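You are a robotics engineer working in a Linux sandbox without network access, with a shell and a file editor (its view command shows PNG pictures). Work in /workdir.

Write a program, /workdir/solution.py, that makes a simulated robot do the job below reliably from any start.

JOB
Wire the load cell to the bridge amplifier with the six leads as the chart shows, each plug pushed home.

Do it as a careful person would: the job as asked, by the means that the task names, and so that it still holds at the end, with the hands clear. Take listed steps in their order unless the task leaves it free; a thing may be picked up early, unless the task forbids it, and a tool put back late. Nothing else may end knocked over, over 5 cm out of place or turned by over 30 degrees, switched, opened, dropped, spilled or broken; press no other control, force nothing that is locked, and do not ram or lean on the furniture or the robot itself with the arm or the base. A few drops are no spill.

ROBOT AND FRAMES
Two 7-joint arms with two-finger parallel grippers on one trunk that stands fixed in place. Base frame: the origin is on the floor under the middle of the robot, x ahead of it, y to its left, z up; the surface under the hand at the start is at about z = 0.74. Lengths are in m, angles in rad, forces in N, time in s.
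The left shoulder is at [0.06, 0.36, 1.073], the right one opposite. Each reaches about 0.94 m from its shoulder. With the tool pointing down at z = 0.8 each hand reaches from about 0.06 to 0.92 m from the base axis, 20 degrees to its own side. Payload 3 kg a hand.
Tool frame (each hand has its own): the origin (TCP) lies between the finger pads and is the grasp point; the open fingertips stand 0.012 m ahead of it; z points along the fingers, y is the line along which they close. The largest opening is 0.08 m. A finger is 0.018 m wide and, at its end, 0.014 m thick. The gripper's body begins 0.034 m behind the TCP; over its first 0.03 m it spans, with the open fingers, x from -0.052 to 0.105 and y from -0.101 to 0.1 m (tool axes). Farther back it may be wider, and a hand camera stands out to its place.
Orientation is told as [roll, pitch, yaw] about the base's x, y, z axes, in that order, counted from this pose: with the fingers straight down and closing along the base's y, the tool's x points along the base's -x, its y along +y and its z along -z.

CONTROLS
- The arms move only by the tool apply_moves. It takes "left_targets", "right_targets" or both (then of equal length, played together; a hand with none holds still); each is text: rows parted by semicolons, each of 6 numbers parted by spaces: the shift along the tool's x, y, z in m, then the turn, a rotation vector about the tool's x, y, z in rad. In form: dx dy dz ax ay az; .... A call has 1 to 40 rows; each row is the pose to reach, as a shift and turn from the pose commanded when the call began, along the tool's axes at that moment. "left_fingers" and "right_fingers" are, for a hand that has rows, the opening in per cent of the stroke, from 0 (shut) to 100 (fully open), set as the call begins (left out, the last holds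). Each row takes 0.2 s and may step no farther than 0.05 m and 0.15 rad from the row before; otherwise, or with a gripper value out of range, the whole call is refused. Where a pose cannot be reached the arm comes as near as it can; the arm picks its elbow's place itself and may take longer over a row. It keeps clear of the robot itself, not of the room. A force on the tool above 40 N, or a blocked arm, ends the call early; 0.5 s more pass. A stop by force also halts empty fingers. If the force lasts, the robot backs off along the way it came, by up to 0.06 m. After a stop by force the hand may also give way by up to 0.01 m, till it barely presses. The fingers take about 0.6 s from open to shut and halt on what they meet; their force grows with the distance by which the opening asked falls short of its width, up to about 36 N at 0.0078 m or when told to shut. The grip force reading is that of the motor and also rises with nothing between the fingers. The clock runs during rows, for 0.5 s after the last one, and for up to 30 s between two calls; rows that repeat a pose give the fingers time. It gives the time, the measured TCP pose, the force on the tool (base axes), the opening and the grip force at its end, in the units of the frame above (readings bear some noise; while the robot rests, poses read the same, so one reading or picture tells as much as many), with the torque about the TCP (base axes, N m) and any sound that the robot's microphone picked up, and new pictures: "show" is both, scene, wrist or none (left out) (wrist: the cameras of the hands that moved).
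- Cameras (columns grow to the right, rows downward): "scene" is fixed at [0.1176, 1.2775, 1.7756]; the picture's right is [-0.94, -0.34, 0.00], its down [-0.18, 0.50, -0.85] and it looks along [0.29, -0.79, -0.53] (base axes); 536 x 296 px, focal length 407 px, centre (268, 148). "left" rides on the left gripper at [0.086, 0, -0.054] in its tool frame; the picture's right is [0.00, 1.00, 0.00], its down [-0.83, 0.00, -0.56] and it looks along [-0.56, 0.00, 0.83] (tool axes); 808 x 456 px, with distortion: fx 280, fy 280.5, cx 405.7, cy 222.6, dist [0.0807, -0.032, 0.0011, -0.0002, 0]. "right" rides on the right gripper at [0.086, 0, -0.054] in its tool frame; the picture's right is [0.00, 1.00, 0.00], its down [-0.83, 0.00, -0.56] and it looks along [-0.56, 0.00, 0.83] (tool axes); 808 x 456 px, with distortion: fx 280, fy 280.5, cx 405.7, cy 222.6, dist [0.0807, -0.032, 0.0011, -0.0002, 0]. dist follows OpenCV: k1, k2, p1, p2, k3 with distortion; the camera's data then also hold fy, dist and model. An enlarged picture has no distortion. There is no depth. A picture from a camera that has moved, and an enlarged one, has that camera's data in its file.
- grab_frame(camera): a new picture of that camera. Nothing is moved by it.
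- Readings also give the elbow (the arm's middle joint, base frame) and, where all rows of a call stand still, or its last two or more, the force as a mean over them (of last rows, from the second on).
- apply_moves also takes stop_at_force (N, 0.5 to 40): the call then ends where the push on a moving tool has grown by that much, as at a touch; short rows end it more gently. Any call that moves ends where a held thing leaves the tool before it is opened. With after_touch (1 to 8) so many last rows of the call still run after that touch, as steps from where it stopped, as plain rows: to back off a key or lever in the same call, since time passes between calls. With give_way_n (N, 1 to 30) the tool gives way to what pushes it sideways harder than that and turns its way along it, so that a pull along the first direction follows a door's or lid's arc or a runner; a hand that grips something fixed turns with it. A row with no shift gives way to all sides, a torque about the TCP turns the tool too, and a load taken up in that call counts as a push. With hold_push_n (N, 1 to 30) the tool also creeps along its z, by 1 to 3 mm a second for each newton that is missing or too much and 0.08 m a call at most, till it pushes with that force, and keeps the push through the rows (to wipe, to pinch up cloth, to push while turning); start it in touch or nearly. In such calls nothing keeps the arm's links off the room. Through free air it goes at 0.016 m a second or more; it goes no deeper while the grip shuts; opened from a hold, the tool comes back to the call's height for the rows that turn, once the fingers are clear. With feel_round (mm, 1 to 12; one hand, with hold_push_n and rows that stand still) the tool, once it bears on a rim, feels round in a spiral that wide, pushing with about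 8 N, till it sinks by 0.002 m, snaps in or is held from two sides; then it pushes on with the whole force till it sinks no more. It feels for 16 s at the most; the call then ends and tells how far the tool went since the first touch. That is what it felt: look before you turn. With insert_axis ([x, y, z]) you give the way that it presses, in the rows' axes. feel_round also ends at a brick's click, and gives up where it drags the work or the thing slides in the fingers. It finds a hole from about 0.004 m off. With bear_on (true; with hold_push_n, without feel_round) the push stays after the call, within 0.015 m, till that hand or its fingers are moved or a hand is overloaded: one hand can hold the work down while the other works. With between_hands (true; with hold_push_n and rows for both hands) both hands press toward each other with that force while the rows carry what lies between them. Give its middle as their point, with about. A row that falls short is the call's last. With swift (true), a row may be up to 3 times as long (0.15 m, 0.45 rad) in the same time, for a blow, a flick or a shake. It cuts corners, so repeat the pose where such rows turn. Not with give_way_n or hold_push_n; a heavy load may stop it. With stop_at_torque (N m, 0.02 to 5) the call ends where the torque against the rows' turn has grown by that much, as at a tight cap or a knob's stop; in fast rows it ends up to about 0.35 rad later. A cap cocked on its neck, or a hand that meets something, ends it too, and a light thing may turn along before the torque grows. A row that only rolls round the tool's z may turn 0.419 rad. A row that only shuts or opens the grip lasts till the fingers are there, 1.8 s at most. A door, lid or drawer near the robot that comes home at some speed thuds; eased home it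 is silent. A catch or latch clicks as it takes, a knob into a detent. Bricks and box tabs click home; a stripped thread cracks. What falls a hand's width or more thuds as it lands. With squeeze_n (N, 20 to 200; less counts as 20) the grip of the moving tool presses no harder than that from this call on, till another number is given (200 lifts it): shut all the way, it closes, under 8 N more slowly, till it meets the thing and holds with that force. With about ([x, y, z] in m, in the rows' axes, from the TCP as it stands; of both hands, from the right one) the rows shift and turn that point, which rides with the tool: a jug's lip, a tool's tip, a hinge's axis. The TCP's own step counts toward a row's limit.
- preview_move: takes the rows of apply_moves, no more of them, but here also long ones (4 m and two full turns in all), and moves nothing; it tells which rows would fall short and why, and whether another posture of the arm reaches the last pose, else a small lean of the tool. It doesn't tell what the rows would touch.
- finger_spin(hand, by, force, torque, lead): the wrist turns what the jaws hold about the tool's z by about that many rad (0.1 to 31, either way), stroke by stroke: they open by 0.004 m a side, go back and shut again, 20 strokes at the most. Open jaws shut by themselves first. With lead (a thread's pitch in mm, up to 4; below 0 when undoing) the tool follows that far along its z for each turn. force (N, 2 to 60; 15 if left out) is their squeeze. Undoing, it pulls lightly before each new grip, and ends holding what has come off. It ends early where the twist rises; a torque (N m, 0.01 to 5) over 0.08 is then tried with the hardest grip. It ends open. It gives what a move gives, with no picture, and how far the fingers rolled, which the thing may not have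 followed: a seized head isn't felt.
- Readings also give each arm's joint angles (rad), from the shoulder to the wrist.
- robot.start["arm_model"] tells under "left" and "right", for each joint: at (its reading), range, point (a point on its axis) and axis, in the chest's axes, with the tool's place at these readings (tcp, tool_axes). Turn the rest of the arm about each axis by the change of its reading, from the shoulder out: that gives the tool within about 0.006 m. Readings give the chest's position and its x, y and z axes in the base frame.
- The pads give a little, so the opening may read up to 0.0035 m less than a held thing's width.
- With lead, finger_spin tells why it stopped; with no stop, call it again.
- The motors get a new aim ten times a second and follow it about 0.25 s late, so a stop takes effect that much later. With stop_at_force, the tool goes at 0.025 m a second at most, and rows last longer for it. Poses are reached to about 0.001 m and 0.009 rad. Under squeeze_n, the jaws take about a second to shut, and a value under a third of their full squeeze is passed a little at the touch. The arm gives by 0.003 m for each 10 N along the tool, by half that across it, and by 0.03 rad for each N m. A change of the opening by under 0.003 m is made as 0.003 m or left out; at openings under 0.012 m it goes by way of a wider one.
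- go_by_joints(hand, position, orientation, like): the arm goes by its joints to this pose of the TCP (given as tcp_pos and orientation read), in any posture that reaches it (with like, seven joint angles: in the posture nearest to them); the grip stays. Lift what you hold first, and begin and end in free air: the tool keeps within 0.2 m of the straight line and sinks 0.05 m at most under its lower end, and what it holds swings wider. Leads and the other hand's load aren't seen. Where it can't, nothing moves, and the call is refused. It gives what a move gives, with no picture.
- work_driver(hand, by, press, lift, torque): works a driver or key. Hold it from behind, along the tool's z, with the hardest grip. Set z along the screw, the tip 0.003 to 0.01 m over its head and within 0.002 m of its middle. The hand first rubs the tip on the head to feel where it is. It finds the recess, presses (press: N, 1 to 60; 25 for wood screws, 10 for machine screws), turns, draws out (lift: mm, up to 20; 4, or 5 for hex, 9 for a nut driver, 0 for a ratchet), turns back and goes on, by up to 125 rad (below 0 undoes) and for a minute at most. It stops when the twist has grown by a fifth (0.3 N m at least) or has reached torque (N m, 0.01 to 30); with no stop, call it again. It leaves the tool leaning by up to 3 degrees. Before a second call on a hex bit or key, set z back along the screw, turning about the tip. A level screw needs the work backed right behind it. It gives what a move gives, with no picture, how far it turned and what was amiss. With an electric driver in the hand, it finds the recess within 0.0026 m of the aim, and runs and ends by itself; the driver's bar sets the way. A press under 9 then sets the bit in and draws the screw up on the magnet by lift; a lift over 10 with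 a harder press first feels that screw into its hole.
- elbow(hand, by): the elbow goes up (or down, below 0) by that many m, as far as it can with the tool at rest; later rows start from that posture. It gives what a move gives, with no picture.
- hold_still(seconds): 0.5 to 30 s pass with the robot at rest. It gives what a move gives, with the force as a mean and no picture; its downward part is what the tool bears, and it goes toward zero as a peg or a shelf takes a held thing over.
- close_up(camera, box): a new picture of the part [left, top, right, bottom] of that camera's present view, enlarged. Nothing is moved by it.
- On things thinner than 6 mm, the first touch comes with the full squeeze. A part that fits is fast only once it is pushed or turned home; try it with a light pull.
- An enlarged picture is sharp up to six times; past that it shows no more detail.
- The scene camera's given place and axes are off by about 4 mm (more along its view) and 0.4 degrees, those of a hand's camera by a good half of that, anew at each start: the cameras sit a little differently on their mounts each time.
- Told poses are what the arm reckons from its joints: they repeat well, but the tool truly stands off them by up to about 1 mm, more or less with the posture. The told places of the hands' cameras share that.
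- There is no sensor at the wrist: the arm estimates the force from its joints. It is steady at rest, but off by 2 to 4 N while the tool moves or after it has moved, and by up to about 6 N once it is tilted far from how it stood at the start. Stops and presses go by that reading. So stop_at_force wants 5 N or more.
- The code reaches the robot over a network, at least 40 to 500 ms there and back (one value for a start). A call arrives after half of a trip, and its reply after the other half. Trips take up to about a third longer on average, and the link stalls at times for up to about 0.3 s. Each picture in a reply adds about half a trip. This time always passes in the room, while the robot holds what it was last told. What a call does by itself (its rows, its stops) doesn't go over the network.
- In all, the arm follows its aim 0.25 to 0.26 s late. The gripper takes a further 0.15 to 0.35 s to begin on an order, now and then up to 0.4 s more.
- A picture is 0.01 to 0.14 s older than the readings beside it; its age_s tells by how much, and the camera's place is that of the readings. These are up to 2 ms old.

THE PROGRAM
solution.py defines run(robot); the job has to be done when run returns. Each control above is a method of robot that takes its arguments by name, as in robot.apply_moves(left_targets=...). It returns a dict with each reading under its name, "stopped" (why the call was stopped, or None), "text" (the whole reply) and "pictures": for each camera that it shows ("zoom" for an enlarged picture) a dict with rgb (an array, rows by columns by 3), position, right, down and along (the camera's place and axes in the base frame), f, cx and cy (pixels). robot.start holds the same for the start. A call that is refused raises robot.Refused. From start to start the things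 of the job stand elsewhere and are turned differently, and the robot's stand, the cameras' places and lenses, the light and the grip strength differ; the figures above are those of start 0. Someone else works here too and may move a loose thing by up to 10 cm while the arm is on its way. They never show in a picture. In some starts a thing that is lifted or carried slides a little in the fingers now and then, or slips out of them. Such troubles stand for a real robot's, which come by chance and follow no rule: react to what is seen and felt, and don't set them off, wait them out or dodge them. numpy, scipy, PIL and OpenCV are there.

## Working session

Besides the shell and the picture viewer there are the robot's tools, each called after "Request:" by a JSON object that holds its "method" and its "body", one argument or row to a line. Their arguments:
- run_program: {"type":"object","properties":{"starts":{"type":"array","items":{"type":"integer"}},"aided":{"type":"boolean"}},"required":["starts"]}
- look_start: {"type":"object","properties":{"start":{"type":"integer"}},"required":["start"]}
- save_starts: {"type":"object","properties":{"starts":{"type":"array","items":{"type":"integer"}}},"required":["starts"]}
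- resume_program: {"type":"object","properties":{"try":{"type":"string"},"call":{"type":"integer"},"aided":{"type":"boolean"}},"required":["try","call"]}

Start 0 reads:
time: 0.0
left_tcp_pos: [0.5862, 0.2448, 1.06]
left_orientation: [0.0, 0.0, 0.0]
left_wrist_force: [0.0, 0.0, 0.0]
left_wrist_torque: [0.0, 0.0, 0.0]
left_grip_width: 0.08
left_grasp_force: 0.0
left_joint angles: [0.15, -0.014, 0.065, 2.117, 0.002, 1.04, 0.215]
left_elbow: [0.1358, 0.3429, 1.3901]
right_tcp_pos: [0.6257, -0.3033, 1.1367]
right_orientation: [0.0, 0.0, 0.0]
right_wrist_force: [0.0, 0.0, 0.0]
right_wrist_torque: [0.0, 0.0, 0.0]
right_grip_width: 0.08
right_grasp_force: 0.1
right_joint angles: [0.058, 0.024, 0.042, 1.869, -0.002, 1.248, 0.099]
right_elbow: [0.1501, -0.351, 1.387]
chest position: [-0.0, 0.0, 1.0731]
chest axes: [[1.0, 0.0004, 0.0], [-0.0004, 1.0, 0.0], [0.0, 0.0, 1.0]]
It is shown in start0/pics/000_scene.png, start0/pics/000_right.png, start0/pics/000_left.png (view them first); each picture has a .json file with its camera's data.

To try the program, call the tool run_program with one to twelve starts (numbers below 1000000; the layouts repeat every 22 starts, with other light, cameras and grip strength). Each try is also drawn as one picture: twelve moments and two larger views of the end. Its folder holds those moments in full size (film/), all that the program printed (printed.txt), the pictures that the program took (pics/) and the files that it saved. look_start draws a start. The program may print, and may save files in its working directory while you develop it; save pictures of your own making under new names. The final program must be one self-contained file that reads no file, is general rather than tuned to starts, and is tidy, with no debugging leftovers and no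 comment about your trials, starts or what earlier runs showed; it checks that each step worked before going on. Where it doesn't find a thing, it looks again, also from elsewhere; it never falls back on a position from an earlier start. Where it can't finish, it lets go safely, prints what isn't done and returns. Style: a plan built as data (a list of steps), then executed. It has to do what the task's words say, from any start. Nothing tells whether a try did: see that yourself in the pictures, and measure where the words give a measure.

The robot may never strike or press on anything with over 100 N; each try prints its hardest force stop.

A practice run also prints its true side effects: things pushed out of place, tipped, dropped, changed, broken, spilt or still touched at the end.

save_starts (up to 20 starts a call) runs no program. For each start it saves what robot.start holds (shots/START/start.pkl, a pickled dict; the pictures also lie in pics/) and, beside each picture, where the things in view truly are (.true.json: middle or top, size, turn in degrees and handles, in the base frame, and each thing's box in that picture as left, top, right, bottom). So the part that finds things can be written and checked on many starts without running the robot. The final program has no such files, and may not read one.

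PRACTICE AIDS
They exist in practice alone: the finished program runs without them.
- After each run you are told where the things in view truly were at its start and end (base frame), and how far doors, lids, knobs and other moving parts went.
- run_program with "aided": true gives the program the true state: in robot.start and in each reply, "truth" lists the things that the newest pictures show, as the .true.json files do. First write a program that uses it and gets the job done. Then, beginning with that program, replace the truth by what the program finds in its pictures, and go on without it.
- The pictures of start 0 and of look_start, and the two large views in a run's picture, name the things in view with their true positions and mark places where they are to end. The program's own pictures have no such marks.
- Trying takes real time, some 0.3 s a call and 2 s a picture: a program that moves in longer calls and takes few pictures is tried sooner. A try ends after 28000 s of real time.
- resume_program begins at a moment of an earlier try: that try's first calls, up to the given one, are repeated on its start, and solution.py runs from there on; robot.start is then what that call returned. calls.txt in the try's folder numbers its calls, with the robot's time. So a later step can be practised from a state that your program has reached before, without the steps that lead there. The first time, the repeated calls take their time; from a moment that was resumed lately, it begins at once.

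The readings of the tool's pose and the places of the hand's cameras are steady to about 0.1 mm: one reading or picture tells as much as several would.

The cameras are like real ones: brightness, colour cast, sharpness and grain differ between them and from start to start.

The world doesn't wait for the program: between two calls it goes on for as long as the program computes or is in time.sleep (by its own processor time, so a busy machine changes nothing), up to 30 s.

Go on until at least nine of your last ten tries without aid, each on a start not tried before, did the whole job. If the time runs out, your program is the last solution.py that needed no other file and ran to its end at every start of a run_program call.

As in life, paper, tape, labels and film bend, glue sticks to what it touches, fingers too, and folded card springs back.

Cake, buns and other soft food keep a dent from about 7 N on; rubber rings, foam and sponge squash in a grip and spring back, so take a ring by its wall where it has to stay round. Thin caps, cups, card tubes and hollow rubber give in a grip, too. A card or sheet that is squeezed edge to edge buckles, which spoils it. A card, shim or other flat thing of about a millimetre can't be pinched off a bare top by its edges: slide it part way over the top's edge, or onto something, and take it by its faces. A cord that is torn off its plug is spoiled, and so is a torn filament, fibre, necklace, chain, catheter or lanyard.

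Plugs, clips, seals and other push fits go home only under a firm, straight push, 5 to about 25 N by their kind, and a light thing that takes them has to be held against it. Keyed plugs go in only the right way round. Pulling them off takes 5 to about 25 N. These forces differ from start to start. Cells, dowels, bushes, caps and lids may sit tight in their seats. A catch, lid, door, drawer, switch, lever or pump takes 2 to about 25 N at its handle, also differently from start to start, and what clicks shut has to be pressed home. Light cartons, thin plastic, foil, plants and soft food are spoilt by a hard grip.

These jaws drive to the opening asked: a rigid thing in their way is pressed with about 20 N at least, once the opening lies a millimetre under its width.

```bash
cd /workdir; ls -laR . | head -60; cat start0/pics/*.json; nproc; free -g; python3 -c "import cv2, scipy, numpy; print(cv2.__version__, scipy.__version__, numpy.__version__)"
```

```text
.:
total 16
drwxr-xr-x  4 agent agent 4096 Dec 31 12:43 .
drwxr-xr-x 22 root  root  4096 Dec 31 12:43 ..
drwxr-xr-x  2 agent agent 4096 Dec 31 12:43 pics
drwxr-xr-x  3 agent agent 4096 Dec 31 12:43 start0

./pics:
total 8
drwxr-xr-x 2 agent agent 4096 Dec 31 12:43 .
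drwxr-xr-x 4 agent agent 4096 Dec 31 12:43 ..

./start0:
total 12
drwxr-xr-x 3 agent agent 4096 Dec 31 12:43 .
drwxr-xr-x 4 agent agent 4096 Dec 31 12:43 ..
drwxr-xr-x 2 agent agent 4096 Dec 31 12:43 pics

./start0/pics:
total 1332
drwxr-xr-x 2 agent agent   4096 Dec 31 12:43 .
drwxr-xr-x 3 agent agent   4096 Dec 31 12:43 ..
-rw-r--r-- 1 agent agent    274 Jan  1  1970 000_left.json
-rw-r--r-- 1 agent agent 554656 Jan  1  1970 000_left.png
-rw-r--r-- 1 agent agent    275 Jan  1  1970 000_right.json
-rw-r--r-- 1 agent agent 550036 Jan  1  1970 000_right.png
-rw-r--r-- 1 agent agent    199 Jan  1  1970 000_scene.json
-rw-r--r-- 1 agent agent 231575 Jan  1  1970 000_scene.png
{"position": [0.5009, 0.2449, 1.1145], "right": [0.0003, 1.0, -0.0013], "down": [0.8269, 0.0006, 0.5625], "along": [0.5625, -0.0012, -0.8269], "f": 280.0, "cx": 405.7, "cy": 222.6, "fy": 280.5, "dist": [0.0807, -0.032, 0.0011, -0.0002, 0], "model": "radial", "age_s": 0.045}{"position": [0.5396, -0.3028, 1.1914], "right": [0.0001, 1.0, -0.0013], "down": [0.8267, 0.0007, 0.5627], "along": [0.5627, -0.0011, -0.8267], "f": 280.0, "cx": 405.7, "cy": 222.6, "fy": 280.5, "dist": [0.0807, -0.032, 0.0011, -0.0002, 0], "model": "radial", "age_s": 0.037}{"position": [0.1176, 1.2775, 1.7756], "right": [-0.9391, -0.3435, 0.0], "down": [-0.1829, 0.5001, -0.8464], "along": [0.2908, -0.7949, -0.5325], "f": 406.6, "cx": 268.0, "cy": 148.0, "age_s": 0.072}2
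               total        used        free      shared  buff/cache   available
Mem:               3           0           3           0           0           3
Swap:              0           0           0
4.12.0 1.16.1 2.3.5
```

View /workdir/start0/pics/000_scene.png

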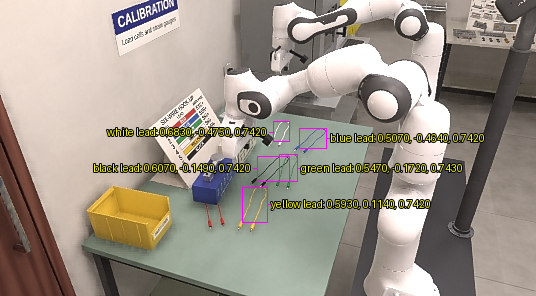

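View /workdir/start0/pics/000_right.png

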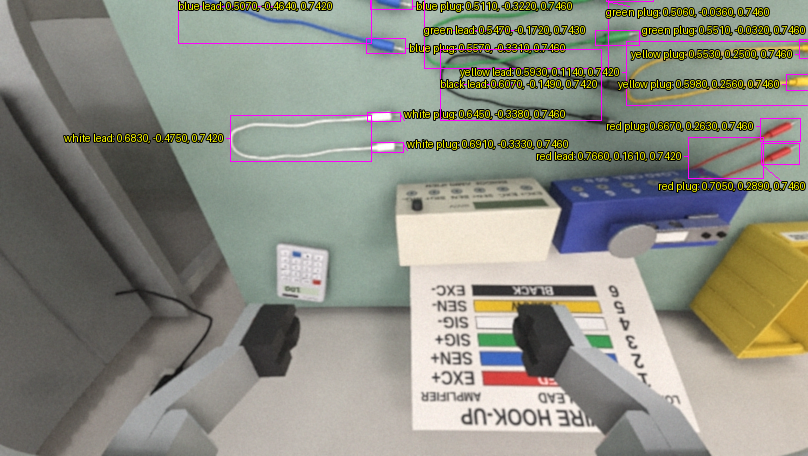

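View /workdir/start0/pics/000_left.png

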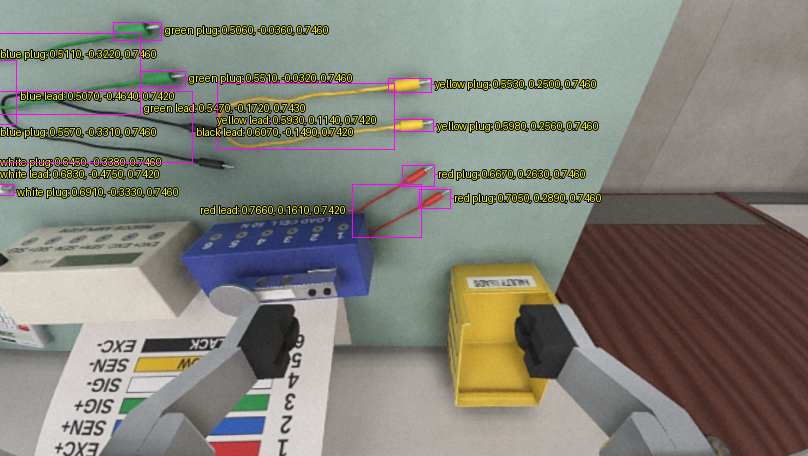

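Request:
{"method": "save_starts", "body": {
  "starts": [0,1,2,3,4,5,6,7,8,9,10,11,12,13,14,15,16,17,18,19]
}}

```text
shots/0: start.pkl, pics/000_scene.true.json, pics/000_right.true.json, pics/000_left.true.json
shots/1: start.pkl, pics/000_scene.true.json, pics/000_right.true.json, pics/000_left.true.json
shots/2: start.pkl, pics/000_scene.true.json, pics/000_right.true.json, pics/000_left.true.json
shots/3: start.pkl, pics/000_scene.true.json, pics/000_right.true.json, pics/000_left.true.json
shots/4: start.pkl, pics/000_scene.true.json, pics/000_right.true.json, pics/000_left.true.json
shots/5: start.pkl, pics/000_scene.true.json, pics/000_right.true.json, pics/000_left.true.json
shots/6: start.pkl, pics/000_scene.true.json, pics/000_right.true.json, pics/000_left.true.json
shots/7: start.pkl, pics/000_scene.true.json, pics/000_right.true.json, pics/000_left.true.json
shots/8: start.pkl, pics/000_scene.true.json, pics/000_right.true.json, pics/000_left.true.json
shots/9: start.pkl, pics/000_scene.true.json, pics/000_right.true.json, pics/000_left.true.json
shots/10: start.pkl, pics/000_scene.true.json, pics/000_right.true.json, pics/000_left.true.json
shots/11: start.pkl, pics/000_scene.true.json, pics/000_right.true.json, pics/000_left.true.json
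shots/12: start.pkl, pics/000_scene.true.json, pics/000_right.true.json, pics/000_left.true.json
shots/13: start.pkl, pics/000_scene.true.json, pics/000_right.true.json, pics/000_left.true.json
shots/14: start.pkl, pics/000_scene.true.json, pics/000_right.true.json, pics/000_left.true.json
shots/15: start.pkl, pics/000_scene.true.json, pics/000_right.true.json, pics/000_left.true.json
shots/16: start.pkl, pics/000_scene.true.json, pics/000_right.true.json, pics/000_left.true.json
shots/17: start.pkl, pics/000_scene.true.json, pics/000_right.true.json, pics/000_left.true.json
shots/18: start.pkl, pics/000_scene.true.json, pics/000_right.true.json, pics/000_left.true.json
shots/19: start.pkl, pics/000_scene.true.json, pics/000_right.true.json, pics/000_left.true.json
```

```bash
cd /workdir; ls -R shots | head -40; cat shots/0/pics/*left*.true.json
```

```text
shots:
0
1
10
11
12
13
14
15
16
17
18
19
2
3
4
5
6
7
8
9

shots/0:
pics
start.pkl

shots/0/pics:
000_left.json
000_left.png
000_left.true.json
000_right.json
000_right.png
000_right.true.json
000_scene.json
000_scene.png
000_scene.true.json

shots/1:
pics
start.pkl
{"time_s": 0.0, "things": [{"name": "red lead", "centre": [0.766, 0.161, 0.742], "corners": [[0.68, 0.244, 0.746], [0.811, 0.068, 0.742], [0.838, 0.089, 0.742], [0.718, 0.27, 0.746]], "top_z": 0.746, "box": [352, 184, 421, 237]}, {"name": "red plug", "centre": [0.667, 0.263, 0.746], "size": [0.012, 0.012, 0.051], "yaw": 41.0, "tilt": 90, "foot_top_z": [0.74, 0.752], "box": [402, 165, 434, 186]}, {"name": "red plug", "centre": [0.705, 0.289, 0.746], "size": [0.012, 0.012, 0.051], "yaw": -150.0, "tilt": 90, "foot_top_z": [0.74, 0.752], "box": [419, 189, 450, 208]}, {"name": "blue lead", "centre": [0.507, -0.464, 0.742], "corners": [[0.47, -0.558, 0.742], [0.5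, -0.564, 0.742], [0.552, -0.354, 0.746], [0.507, -0.345, 0.746]], "top_z": 0.746, "box": [-45, 60, 16, 124]}, {"name": "blue plug", "centre": [0.511, -0.322, 0.746], "size": [0.012, 0.012, 0.051], "yaw": 7.0, "tilt": 90, "foot_top_z": [0.74, 0.752], "box": [-35, 55, -15, 90]}, {"name": "blue plug", "centre": [0.557, -0.331, 0.746], "size": [0.012, 0.012, 0.051], "yaw": 165.0, "tilt": 90, "foot_top_z": [0.74, 0.752], "box": [-47, 87, -33, 112]}, {"name": "green lead", "centre": [0.547, -0.172, 0.743], "corners": [[0.509, -0.059, 0.746], [0.542, -0.272, 0.742], [0.573, -0.271, 0.744], [0.554, -0.055, 0.746]], "top_z": 0.746, "box": [-30, 33, 140, 114]}, {"name": "green plug", "centre": [0.506, -0.036, 0.746], "size": [0.012, 0.012, 0.051], "yaw": 9.0, "tilt": 90, "foot_top_z": [0.739, 0.753], "box": [113, 22, 161, 40]}, {"name": "green plug", "centre": [0.551, -0.032, 0.746], "size": [0.012, 0.012, 0.051], "yaw": 8.0, "tilt": 90, "foot_top_z": [0.739, 0.753], "box": [140, 71, 185, 86]}, {"name": "white lead", "centre": [0.683, -0.475, 0.742], "corners": [[0.648, -0.362, 0.746], [0.676, -0.575, 0.742], [0.707, -0.574, 0.742], [0.694, -0.357, 0.746]], "top_z": 0.746, "box": [-43, 160, -15, 209]}, {"name": "white plug", "centre": [0.645, -0.338, 0.746], "size": [0.012, 0.012, 0.051], "yaw": -178.0, "tilt": 90, "foot_top_z": [0.74, 0.752], "box": [-37, 153, -11, 167]}, {"name": "white plug", "centre": [0.691, -0.333, 0.746], "size": [0.012, 0.012, 0.051], "yaw": -180.0, "tilt": 90, "foot_top_z": [0.74, 0.752], "box": [-17, 184, 13, 195]}, {"name": "yellow lead", "centre": [0.593, 0.114, 0.742], "corners": [[0.556, 0.226, 0.746], [0.59, 0.015, 0.742], [0.624, 0.018, 0.742], [0.601, 0.232, 0.746]], "top_z": 0.746, "box": [217, 83, 394, 149]}, {"name": "yellow plug", "centre": [0.553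, 0.25, 0.746], "size": [0.012, 0.012, 0.051], "yaw": 169.0, "tilt": 90, "foot_top_z": [0.74, 0.752], "box": [388, 78, 431, 92]}, {"name": "yellow plug", "centre": [0.598, 0.256, 0.746], "size": [0.012, 0.012, 0.051], "yaw": 15.0, "tilt": 90, "foot_top_z": [0.74, 0.752], "box": [394, 119, 433, 131]}, {"name": "black lead", "centre": [0.607, -0.149, 0.742], "corners": [[0.572, -0.243, 0.742], [0.603, -0.25, 0.742], [0.649, -0.037, 0.746], [0.604, -0.031, 0.746]], "top_z": 0.746, "box": [-3, 91, 192, 162]}]}
```

Request:
{"method": "save_starts", "body": {
  "starts": [20,21,22,23,24,25,26,27,28,29,30,31,32,33,34,35,36,37,38,39]
}}

```text
shots/20: start.pkl, pics/000_scene.true.json, pics/000_right.true.json, pics/000_left.true.json
shots/21: start.pkl, pics/000_scene.true.json, pics/000_right.true.json, pics/000_left.true.json
shots/22: start.pkl, pics/000_scene.true.json, pics/000_right.true.json, pics/000_left.true.json
shots/23: start.pkl, pics/000_scene.true.json, pics/000_right.true.json, pics/000_left.true.json
shots/24: start.pkl, pics/000_scene.true.json, pics/000_right.true.json, pics/000_left.true.json
shots/25: start.pkl, pics/000_scene.true.json, pics/000_right.true.json, pics/000_left.true.json
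shots/26: start.pkl, pics/000_scene.true.json, pics/000_right.true.json, pics/000_left.true.json
shots/27: start.pkl, pics/000_scene.true.json, pics/000_right.true.json, pics/000_left.true.json
shots/28: start.pkl, pics/000_scene.true.json, pics/000_right.true.json, pics/000_left.true.json
shots/29: start.pkl, pics/000_scene.true.json, pics/000_right.true.json, pics/000_left.true.json
shots/30: start.pkl, pics/000_scene.true.json, pics/000_right.true.json, pics/000_left.true.json
shots/31: start.pkl, pics/000_scene.true.json, pics/000_right.true.json, pics/000_left.true.json
shots/32: start.pkl, pics/000_scene.true.json, pics/000_right.true.json, pics/000_left.true.json
shots/33: start.pkl, pics/000_scene.true.json, pics/000_right.true.json, pics/000_left.true.json
shots/34: start.pkl, pics/000_scene.true.json, pics/000_right.true.json, pics/000_left.true.json
shots/35: start.pkl, pics/000_scene.true.json, pics/000_right.true.json, pics/000_left.true.json
shots/36: start.pkl, pics/000_scene.true.json, pics/000_right.true.json, pics/000_left.true.json
shots/37: start.pkl, pics/000_scene.true.json, pics/000_right.true.json, pics/000_left.true.json
shots/38: start.pkl, pics/000_scene.true.json, pics/000_right.true.json, pics/000_left.true.json
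shots/39: start.pkl, pics/000_scene.true.json, pics/000_right.true.json, pics/000_left.true.json
```

```bash
cd /workdir
python3 - <<'E'
import pickle, json, numpy as np
s=pickle.load(open('shots/0/start.pkl','rb'))
for k,v in s.items():
    if k=='pictures':
        for c,p in v.items():
            print(c,{a:(b if a!='rgb' else b.shape) for a,b in p.items()})
    else: print(k,v)
names=set()
for i in range(20):
    for c in ['scene','left','right']:
        for t in json.load(open(f'shots/{i}/pics/000_{c}.true.json'))['things']:
            names.add(t['name'])
print(names)
E
```

```text
stopped None
text time: 0.0
left_tcp_pos: [0.5862, 0.2448, 1.06]
left_orientation: [0.0, 0.0, 0.0]
left_wrist_force: [0.0, 0.0, 0.0]
left_wrist_torque: [0.0, 0.0, 0.0]
left_grip_width: 0.08
left_grasp_force: 0.0
left_joint angles: [0.15, -0.014, 0.065, 2.117, 0.002, 1.04, 0.215]
left_elbow: [0.1358, 0.3429, 1.3901]
right_tcp_pos: [0.6257, -0.3033, 1.1367]
right_orientation: [0.0, 0.0, 0.0]
right_wrist_force: [0.0, 0.0, 0.0]
right_wrist_torque: [0.0, 0.0, 0.0]
right_grip_width: 0.08
right_grasp_force: 0.1
right_joint angles: [0.058, 0.024, 0.042, 1.869, -0.002, 1.248, 0.099]
right_elbow: [0.1501, -0.351, 1.387]
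chest position: [-0.0, 0.0, 1.0731]
chest axes: [[1.0, 0.0004, 0.0], [-0.0004, 1.0, 0.0], [0.0, 0.0, 1.0]]
time 0.0
left_tcp_pos [0.5862, 0.2448, 1.06]
left_orientation [0.0, 0.0, 0.0]
left_wrist_force [0.0, 0.0, 0.0]
left_wrist_torque [0.0, 0.0, 0.0]
left_grip_width 0.08
left_grasp_force 0.0
left_joint angles [0.15, -0.014, 0.065, 2.117, 0.002, 1.04, 0.215]
left_elbow [0.1358, 0.3429, 1.3901]
right_tcp_pos [0.6257, -0.3033, 1.1367]
right_orientation [0.0, 0.0, 0.0]
right_wrist_force [0.0, 0.0, 0.0]
right_wrist_torque [0.0, 0.0, 0.0]
right_grip_width 0.08
right_grasp_force 0.1
right_joint angles [0.058, 0.024, 0.042, 1.869, -0.002, 1.248, 0.099]
right_elbow [0.1501, -0.351, 1.387]
chest position [-0.0, 0.0, 1.0731]
chest axes [[1.0, 0.0004, 0.0], [-0.0004, 1.0, 0.0], [0.0, 0.0, 1.0]]
scene {'position': array([0.1176, 1.2775, 1.7756]), 'right': array([-0.9391, -0.3435,  0.    ]), 'down': array([-0.1829,  0.5001, -0.8464]), 'along': array([ 0.2908, -0.7949, -0.5325]), 'f': 406.6, 'cx': 268.0, 'cy': 148.0, 'age_s': 0.072, 'rgb': (296, 536, 3)}
right {'position': array([ 0.5396, -0.3028,  1.1914]), 'right': array([ 1.0e-04,  1.0e+00, -1.3e-03]), 'down': array([8.267e-01, 7.000e-04, 5.627e-01]), 'along': array([ 0.5627, -0.0011, -0.8267]), 'f': 280.0, 'cx': 405.7, 'cy': 222.6, 'fy': 280.5, 'dist': array([ 0.0807, -0.032 ,  0.0011, -0.0002,  0.    ]), 'model': 'radial', 'age_s': 0.037, 'rgb': (456, 808, 3)}
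left {'position': array([0.5009, 0.2449, 1.1145]), 'right': array([ 3.0e-04,  1.0e+00, -1.3e-03]), 'down': array([8.269e-01, 6.000e-04, 5.625e-01]), 'along': array([ 0.5625, -0.0012, -0.8269]), 'f': 280.0, 'cx': 405.7, 'cy': 222.6, 'fy': 280.5, 'dist': array([ 0.0807, -0.032 ,  0.0011, -0.0002,  0.    ]), 'model': 'radial', 'age_s': 0.045, 'rgb': (456, 808, 3)}
arm_model {'left': {'at': [0.15045, -0.01484, 0.0651, 2.11639, 0.0014, 1.03952, 0.2145], 'range': [[-2.86234, 2.86234], [-1.72788, 1.72788], [-2.86234, 2.86234], [0.10472, 3.03687], [-2.86234, 2.86234], [-0.57596, 3.12414], [-3.64774, 2.07694]], 'point': [[0.06, 0.36, 0.0], [0.06, 0.36, 0.0], [0.0554, 0.3607, 0.316], [0.136, 0.3431, 0.3172], [0.5003, 0.2635, 0.1939], [0.5003, 0.2635, 0.1939], [0.5863, 0.2447, 0.087]], 'axis': [[0.0, 0.0, -1.0], [0.1498, 0.9887, 0.0], [0.0146, -0.0022, -0.9999], [0.2137, 0.9769, 0.001], [-0.8426, 0.1838, 0.5062], [0.213, 0.977, -0.0002], [-0.0004, 0.0003, 1.0]], 'slides': [False, False, False, False, False, False, False], 'tcp': [0.5864, 0.2447, -0.013], 'tool_axes': [[-1.0, 0.0002, -0.0004], [0.0002, 1.0, -0.0003], [0.0004, -0.0003, -1.0]]}, 'right': {'at': [0.0576, 0.02409, 0.04224, 1.86907, -0.00157, 1.24774, 0.10018], 'range': [[-2.86234, 2.86234], [-1.72788, 1.72788], [-2.86234, 2.86234], [0.10472, 3.03687], [-2.86234, 2.86234], [-0.57596, 3.12414], [-3.64774, 2.07694]], 'point': [[0.06, -0.36, 0.0], [0.06, -0.36, 0.0], [0.0676, -0.3596, 0.3159], [0.1496, -0.3513, 0.3139], [0.538, -0.3124, 0.2705], [0.538, -0.3124, 0.2705], [0.6257, -0.3036, 0.1636]], 'axis': [[0.0, 0.0, 1.0], [-0.0576, 0.9983, 0.0], [0.024, 0.0014, 0.9997], [-0.0997, 0.995, 0.001], [0.9437, 0.0949, -0.3168], [-0.1002, 0.995, -0.0005], [0.0008, -0.0004, -1.0]], 'slides': [False, False, False, False, False, False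, False], 'tcp': [0.6258, -0.3037, 0.0636], 'tool_axes': [[-1.0, -0.0002, -0.0008], [-0.0002, 1.0, -0.0004], [0.0008, -0.0004, -1.0]]}}
{'white plug', 'red plug', 'blue lead', 'yellow plug', 'blue plug', 'red lead', 'yellow lead', 'white lead', 'black lead', 'green plug', 'green lead'}
```

```bash
cd /workdir; mkdir -p view; python3 - <<'E'
import pickle, json, numpy as np, cv2
for g in range(0,24,4):
    rows=[]
    for i in range(g,g+4):
        s=pickle.load(open(f'shots/{i}/start.pkl','rb'))
        im=np.hstack([s['pictures'][c]['rgb'][::-1,::-1] for c in ['left','right']]).copy()
        cv2.putText(im,str(i),(10,40),0,1.3,(255,0,255),3)
        rows.append(im)
    cv2.imwrite(f'view/m{g}.png',np.vstack(rows)[:,:,::-1])
for i in range(40):
    s=pickle.load(open(f'shots/{i}/start.pkl','rb'))
    print(i,s['left_tcp_pos'],s['right_tcp_pos'],s['left_orientation'],s['chest position'],s['chest axes'][0],s['pictures']['scene']['position'],s['pictures']['left']['f'],s['pictures']['right']['f'],s['pictures']['left']['rgb'].shape)
E
```

```text
0 [0.5862, 0.2448, 1.06] [0.6257, -0.3033, 1.1367] [0.0, 0.0, 0.0] [-0.0, 0.0, 1.0731] [1.0, 0.0004, 0.0] [0.1176 1.2775 1.7756] 280.0 280.0 (456, 808, 3)
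1 [0.4783, 0.2576, 1.0873] [0.649, -0.2281, 1.0816] [0.0, 0.0, 0.002] [0.0001, -0.0002, 1.0732] [1.0, 0.0004, 0.0] [-0.1521  1.7656  2.1009] 280.0 280.0 (456, 808, 3)
2 [0.4852, 0.3352, 1.0904] [0.5259, -0.1588, 1.0888] [0.0, 0.0, 0.0] [-0.0002, 0.0, 1.073] [1.0, 0.0, 0.0] [ 0.1663 -0.9909  1.564 ] 280.0 280.0 (456, 808, 3)
3 [0.6645, 0.2133, 1.0622] [0.5866, -0.3296, 1.1069] [0.0, 0.0, 0.0] [0.0001, 0.0001, 1.0731] [1.0, 0.0004, 0.0] [ 0.3837 -0.0717  1.8103] 280.0 280.0 (456, 808, 3)
4 [0.5105, 0.2893, 1.104] [0.5693, -0.1893, 1.0783] [0.0, 0.0, 0.0] [-0.0, -0.0, 1.073] [1.0, 0.0004, 0.0] [ 0.378  -0.7243  1.4539] 280.0 280.0 (456, 808, 3)
5 [0.5287, 0.1491, 1.049] [0.5073, -0.2843, 1.0762] [0.0, 0.0, 0.0] [-0.0001, 0.0001, 1.073] [1.0, 0.0004, 0.0] [0.4773 0.8843 1.0877] 280.0 280.0 (456, 808, 3)
6 [0.4957, 0.2514, 1.0733] [0.5801, -0.1896, 1.1167] [0.0, 0.001, 0.0] [-0.0002, -0.0001, 1.073] [1.0, 0.0004, 0.0] [0.4818 0.3278 1.8323] 280.0 280.0 (456, 808, 3)
7 [0.4955, 0.1906, 1.0393] [0.5375, -0.185, 1.0744] [0.0, 0.0, 0.0] [-0.0001, -0.0001, 1.0728] [1.0, 0.0004, 0.0] [0.4345 0.581  1.6714] 280.0 280.0 (456, 808, 3)
8 [0.4827, 0.2617, 1.0507] [0.623, -0.1591, 1.0571] [0.0, 0.0, 0.0] [-0.0, 0.0001, 1.073] [1.0, 0.0004, 0.0] [0.3764 0.7665 1.5625] 280.0 280.0 (456, 808, 3)
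9 [0.4751, 0.2001, 1.0316] [0.6188, -0.3144, 1.0881] [-0.002, 0.0, 0.004] [0.0, 0.0001, 1.0732] [1.0, 0.0004, 0.0] [ 0.1761 -1.3326  1.9233] 280.0 280.0 (456, 808, 3)
10 [0.579, 0.2768, 1.1031] [0.5753, -0.2773, 1.0932] [0.0, 0.0, 0.0] [-0.0001, 0.0001, 1.073] [1.0, 0.0, 0.0] [0.3704 0.8088 1.075 ] 280.0 280.0 (456, 808, 3)
11 [0.5976, 0.2702, 1.0277] [0.5894, -0.2634, 1.0367] [0.0, 0.0, 0.002] [-0.0, -0.0001, 1.0731] [1.0, 0.0004, 0.0] [ 0.1917 -1.4044  1.8329] 280.0 280.0 (456, 808, 3)
12 [0.4469, 0.2719, 1.0303] [0.6524, -0.1949, 1.0499] [0.0, -0.002, 0.0] [-0.0, 0.0, 1.0728] [1.0, 0.0, 0.0] [0.2212 0.8056 1.1456] 280.0 280.0 (456, 808, 3)
13 [0.5296, 0.1301, 1.0385] [0.5458, -0.3198, 1.1305] [0.0, 0.002, 0.0] [0.0004, 0.0001, 1.0729] [1.0, 0.0, 0.0] [ 0.319  -0.7363  1.4758] 280.0 280.0 (456, 808, 3)
14 [0.5091, 0.2991, 1.054] [0.6072, -0.1335, 1.0873] [0.0, 0.0, 0.0] [-0.0, 0.0001, 1.073] [1.0, 0.0004, 0.0] [ 0.4585 -0.7759  1.2251] 280.0 280.0 (456, 808, 3)
15 [0.5855, 0.2563, 1.1216] [0.5383, -0.1465, 1.1175] [0.0, 0.0, 0.0] [0.0001, 0.0, 1.0731] [1.0, 0.0004, 0.0] [ 0.1649 -0.85    1.206 ] 280.0 280.0 (456, 808, 3)
16 [0.5691, 0.2775, 1.0724] [0.6077, -0.3072, 1.054] [0.0, 0.002, 0.004] [-0.0, -0.0001, 1.073] [1.0, 0.0004, 0.0] [ 0.082  -0.798   1.1792] 280.0 280.0 (456, 808, 3)
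17 [0.6127, 0.258, 1.0757] [0.6071, -0.1647, 1.0454] [0.0, 0.0, 0.002] [-0.0001, -0.0, 1.0731] [1.0, 0.0004, 0.0] [ 0.4319 -0.6408  1.524 ] 280.0 280.0 (456, 808, 3)
18 [0.4754, 0.2723, 1.105] [0.5609, -0.1888, 1.0776] [0.0, 0.0, 0.003] [0.0, -0.0, 1.0731] [1.0, 0.0004, 0.0] [0.4056 0.1436 1.8628] 280.0 280.0 (456, 808, 3)
19 [0.6092, 0.1127, 1.0967] [0.6251, -0.2971, 1.0971] [0.0, 0.0, 0.002] [-0.0001, 0.0, 1.0729] [1.0, 0.0004, 0.0] [ 0.3902 -0.9452  1.3181] 280.0 280.0 (456, 808, 3)
20 [0.5165, 0.2106, 1.1167] [0.6415, -0.2734, 1.0421] [0.0, 0.0, 0.0] [-0.0001, -0.0002, 1.0731] [1.0, 0.0, 0.0] [ 0.4886 -0.7862  1.4081] 280.0 280.0 (456, 808, 3)
21 [0.5795, 0.2079, 1.1304] [0.5918, -0.2769, 1.0422] [-0.002, 0.003, 0.0] [-0.0002, -0.0001, 1.073] [1.0, 0.0004, 0.0] [ 0.1726 -0.9212  1.7436] 280.0 280.0 (456, 808, 3)
22 [0.5946, 0.1827, 1.071] [0.5466, -0.3044, 1.1198] [0.0, 0.0, 0.0] [-0.0, -0.0, 1.073] [1.0, 0.0, 0.0] [ 0.0387 -1.2622  1.9761] 280.0 280.0 (456, 808, 3)
23 [0.4564, 0.2572, 1.0325] [0.5016, -0.184, 1.0954] [0.0, 0.002, 0.0] [-0.0, 0.0, 1.0729] [1.0, 0.0004, 0.0] [ 0.2463 -1.0553  1.7302] 280.0 280.0 (456, 808, 3)
24 [0.4859, 0.3155, 1.0721] [0.5746, -0.2256, 1.0814] [0.0, 0.0, 0.0] [0.0001, -0.0, 1.0729] [1.0, 0.0004, 0.0] [ 0.3843 -0.7102  1.4445] 280.0 280.0 (456, 808, 3)
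25 [0.5136, 0.1534, 1.0772] [0.5311, -0.3155, 1.0563] [0.0, 0.0, 0.0] [-0.0, 0.0002, 1.0731] [1.0, 0.0, 0.0] [0.3922 0.0756 1.8085] 280.0 280.0 (456, 808, 3)
26 [0.5978, 0.2993, 1.0554] [0.557, -0.2075, 1.04] [0.0, 0.0, 0.002] [0.0, -0.0001, 1.0729] [1.0, 0.0004, 0.0] [ 0.4358 -0.7244  1.4776] 280.0 280.0 (456, 808, 3)
27 [0.5426, 0.2018, 1.0785] [0.5016, -0.2177, 1.0355] [0.0, 0.0, 0.0] [-0.0, -0.0, 1.0728] [1.0, 0.0004, 0.0] [ 0.1709 -1.4082  1.8137] 280.0 280.0 (456, 808, 3)
28 [0.4945, 0.2428, 1.0911] [0.6441, -0.2418, 1.0287] [0.0, 0.002, 0.0] [0.0, 0.0001, 1.073] [1.0, 0.0004, 0.0] [0.4657 0.2127 1.8665] 280.0 280.0 (456, 808, 3)
29 [0.495, 0.2991, 1.0283] [0.5054, -0.1615, 1.0579] [0.0, 0.0, 0.0] [0.0001, 0.0, 1.0729] [1.0, 0.0, 0.0] [ 0.4366 -0.8226  1.3081] 280.0 280.0 (456, 808, 3)
30 [0.4613, 0.2372, 1.0879] [0.6207, -0.1723, 1.1294] [0.0, 0.0, 0.0] [0.0001, -0.0, 1.073] [1.0, 0.0, 0.0] [ 0.289  -1.0201  1.6098] 280.0 280.0 (456, 808, 3)
31 [0.5271, 0.1765, 1.0612] [0.4948, -0.2369, 1.1181] [0.0, 0.0, 0.0] [0.0, -0.0001, 1.0731] [1.0, 0.0004, 0.0] [ 0.3065 -0.7587  1.4514] 280.0 280.0 (456, 808, 3)
32 [0.6146, 0.3325, 1.0418] [0.6546, -0.1974, 1.0548] [0.0, 0.0, 0.0] [-0.0001, 0.0, 1.0731] [1.0, 0.0, 0.0] [0.2641 0.768  1.139 ] 280.0 280.0 (456, 808, 3)
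33 [0.63, 0.2235, 1.1098] [0.5218, -0.2667, 1.0956] [0.0, 0.0, 0.0] [-0.0, -0.0, 1.073] [1.0, 0.0004, 0.0] [ 0.4974 -0.202   1.8626] 280.0 280.0 (456, 808, 3)
34 [0.6005, 0.2948, 1.0839] [0.527, -0.1941, 1.0658] [-0.002, -0.002, 0.002] [0.0, -0.0001, 1.073] [1.0, 0.0, 0.0] [0.4013 0.0957 1.8415] 280.0 280.0 (456, 808, 3)
35 [0.5836, 0.2267, 1.0965] [0.5272, -0.2239, 1.1149] [0.0, 0.0, -0.002] [-0.0, -0.0001, 1.0729] [1.0, 0.0, 0.0] [ 0.3546 -0.7843  1.4299] 280.0 280.0 (456, 808, 3)
36 [0.5129, 0.3764, 1.076] [0.6488, -0.131, 1.0372] [0.0, -0.002, 0.0] [0.0002, 0.0, 1.0729] [1.0, 0.0004, 0.0] [ 0.1258 -1.0667  1.1504] 280.0 280.0 (456, 808, 3)
37 [0.5021, 0.2001, 1.1238] [0.5771, -0.21, 1.0881] [0.0, 0.0, -0.002] [0.0001, -0.0, 1.0729] [1.0, 0.0004, 0.0] [0.0289 0.6868 1.316 ] 280.0 280.0 (456, 808, 3)
38 [0.5684, 0.3154, 1.1286] [0.5334, -0.2644, 1.1318] [0.0, 0.0, 0.0] [0.0001, -0.0001, 1.073] [1.0, 0.0004, 0.0] [ 0.4447 -0.8504  1.4032] 280.0 280.0 (456, 808, 3)
39 [0.5252, 0.2093, 1.1046] [0.56, -0.2335, 1.1038] [0.0, 0.0, 0.0] [0.0001, 0.0, 1.0729] [1.0, 0.0, 0.0] [0.2926 0.9529 1.7181] 280.0 280.0 (456, 808, 3)
```

View /workdir/view/m0.png

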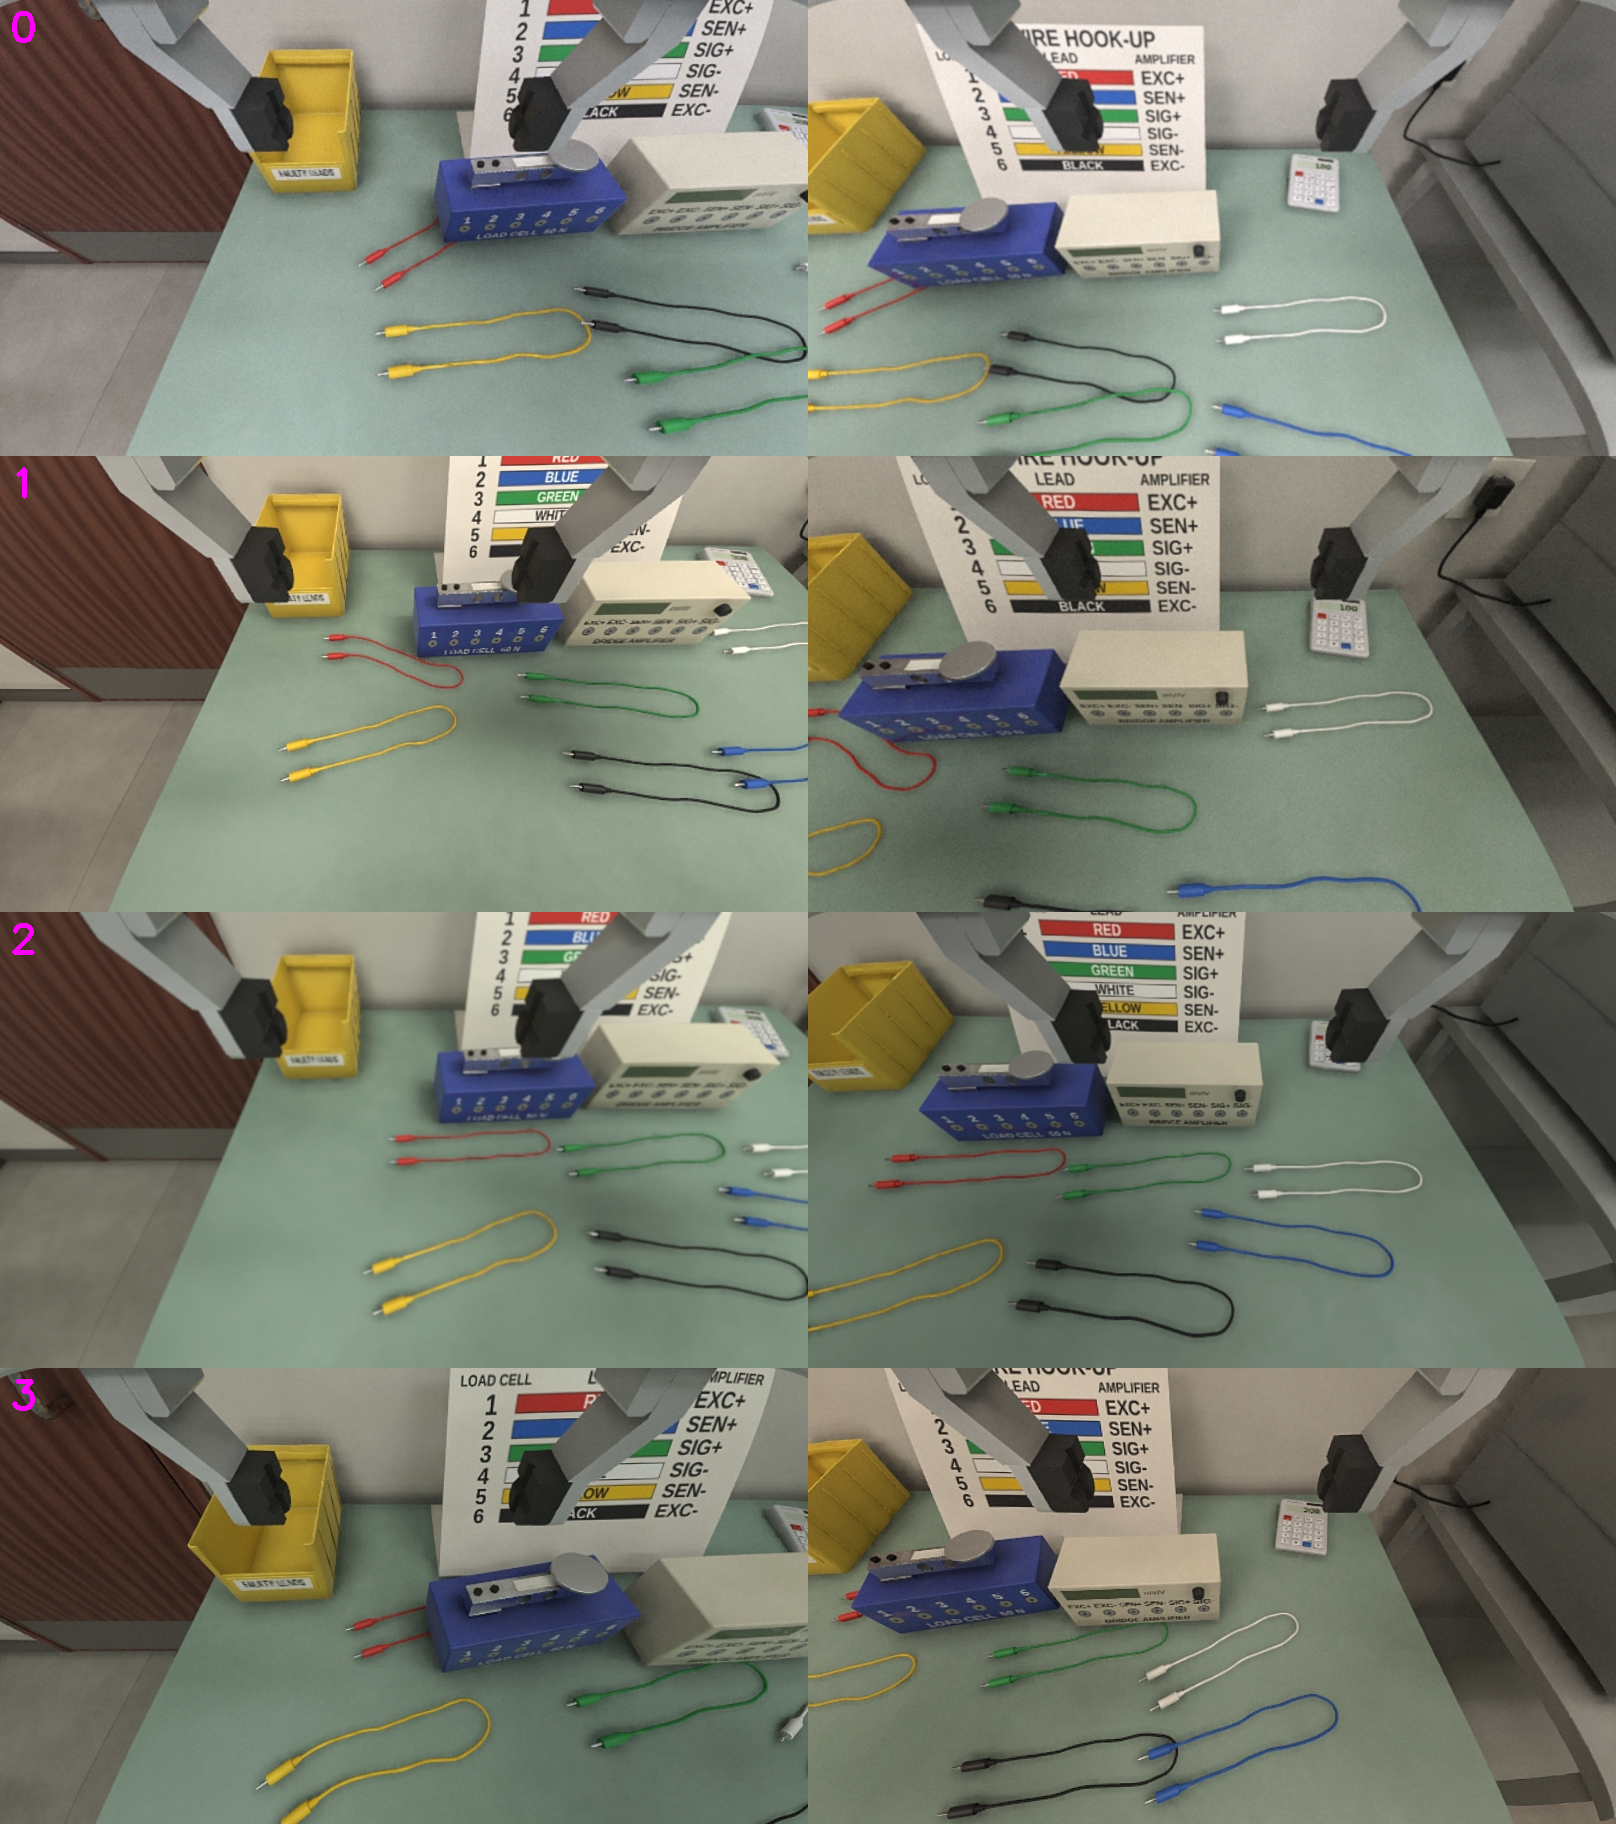

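```bash
cd /workdir; cat > util.py <<'E'
import pickle, json, numpy as np, cv2
def proj(p,P):
    P=np.asarray(P,float)-np.asarray(p['position'])
    x=P@np.asarray(p['right']);y=P@np.asarray(p['down']);z=P@np.asarray(p['along'])
    x=x/z;y=y/z
    ok=(z>0.01)
    if p.get('dist') is not None:
        k1,k2,p1,p2,k3=p['dist'];r2=x*x+y*y
        ok&=r2<3.2
        g=1+k1*r2+k2*r2*r2+k3*r2**3
        x,y=x*g+2*p1*x*y+p2*(r2+2*x*x),y*g+p1*(r2+2*y*y)+2*p2*x*y
    u=p['f']*x+p['cx'];v=p.get('fy',p['f'])*y+p['cy']
    return np.where(ok,u,-1e4),np.where(ok,v,-1e4)
def ortho(p,z=0.745,res=0.002,x0=1.05,x1=0.3,y0=0.55,y1=-0.7):
    X,Y=np.meshgrid(np.arange(x0,x1,-res),np.arange(y0,y1,-res),indexing='ij')
    u,v=proj(p,np.stack([X,Y,np.full_like(X,z)],-1))
    return cv2.remap(p['rgb'],u.astype('f4'),v.astype('f4'),cv2.INTER_LINEAR),Y
E
python3 - <<'E'
from util import *
ims=[]
for i in range(24):
    s=pickle.load(open(f'shots/{i}/start.pkl','rb'))
    a,Y=ortho(s['pictures']['left'],res=0.0025);b,_=ortho(s['pictures']['right'],res=0.0025)
    im=np.where((Y>0.0)[...,None],a,b).copy()
    cv2.putText(im,str(i),(10,40),0,1.3,(255,0,255),3)
    ims.append(im)
for k in range(2):
    cv2.imwrite(f'view/o{k}.png',np.vstack([np.hstack(ims[k*12+j*3:k*12+j*3+3]) for j in range(4)])[:,:,::-1])
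E
```

```text
(no output)
```

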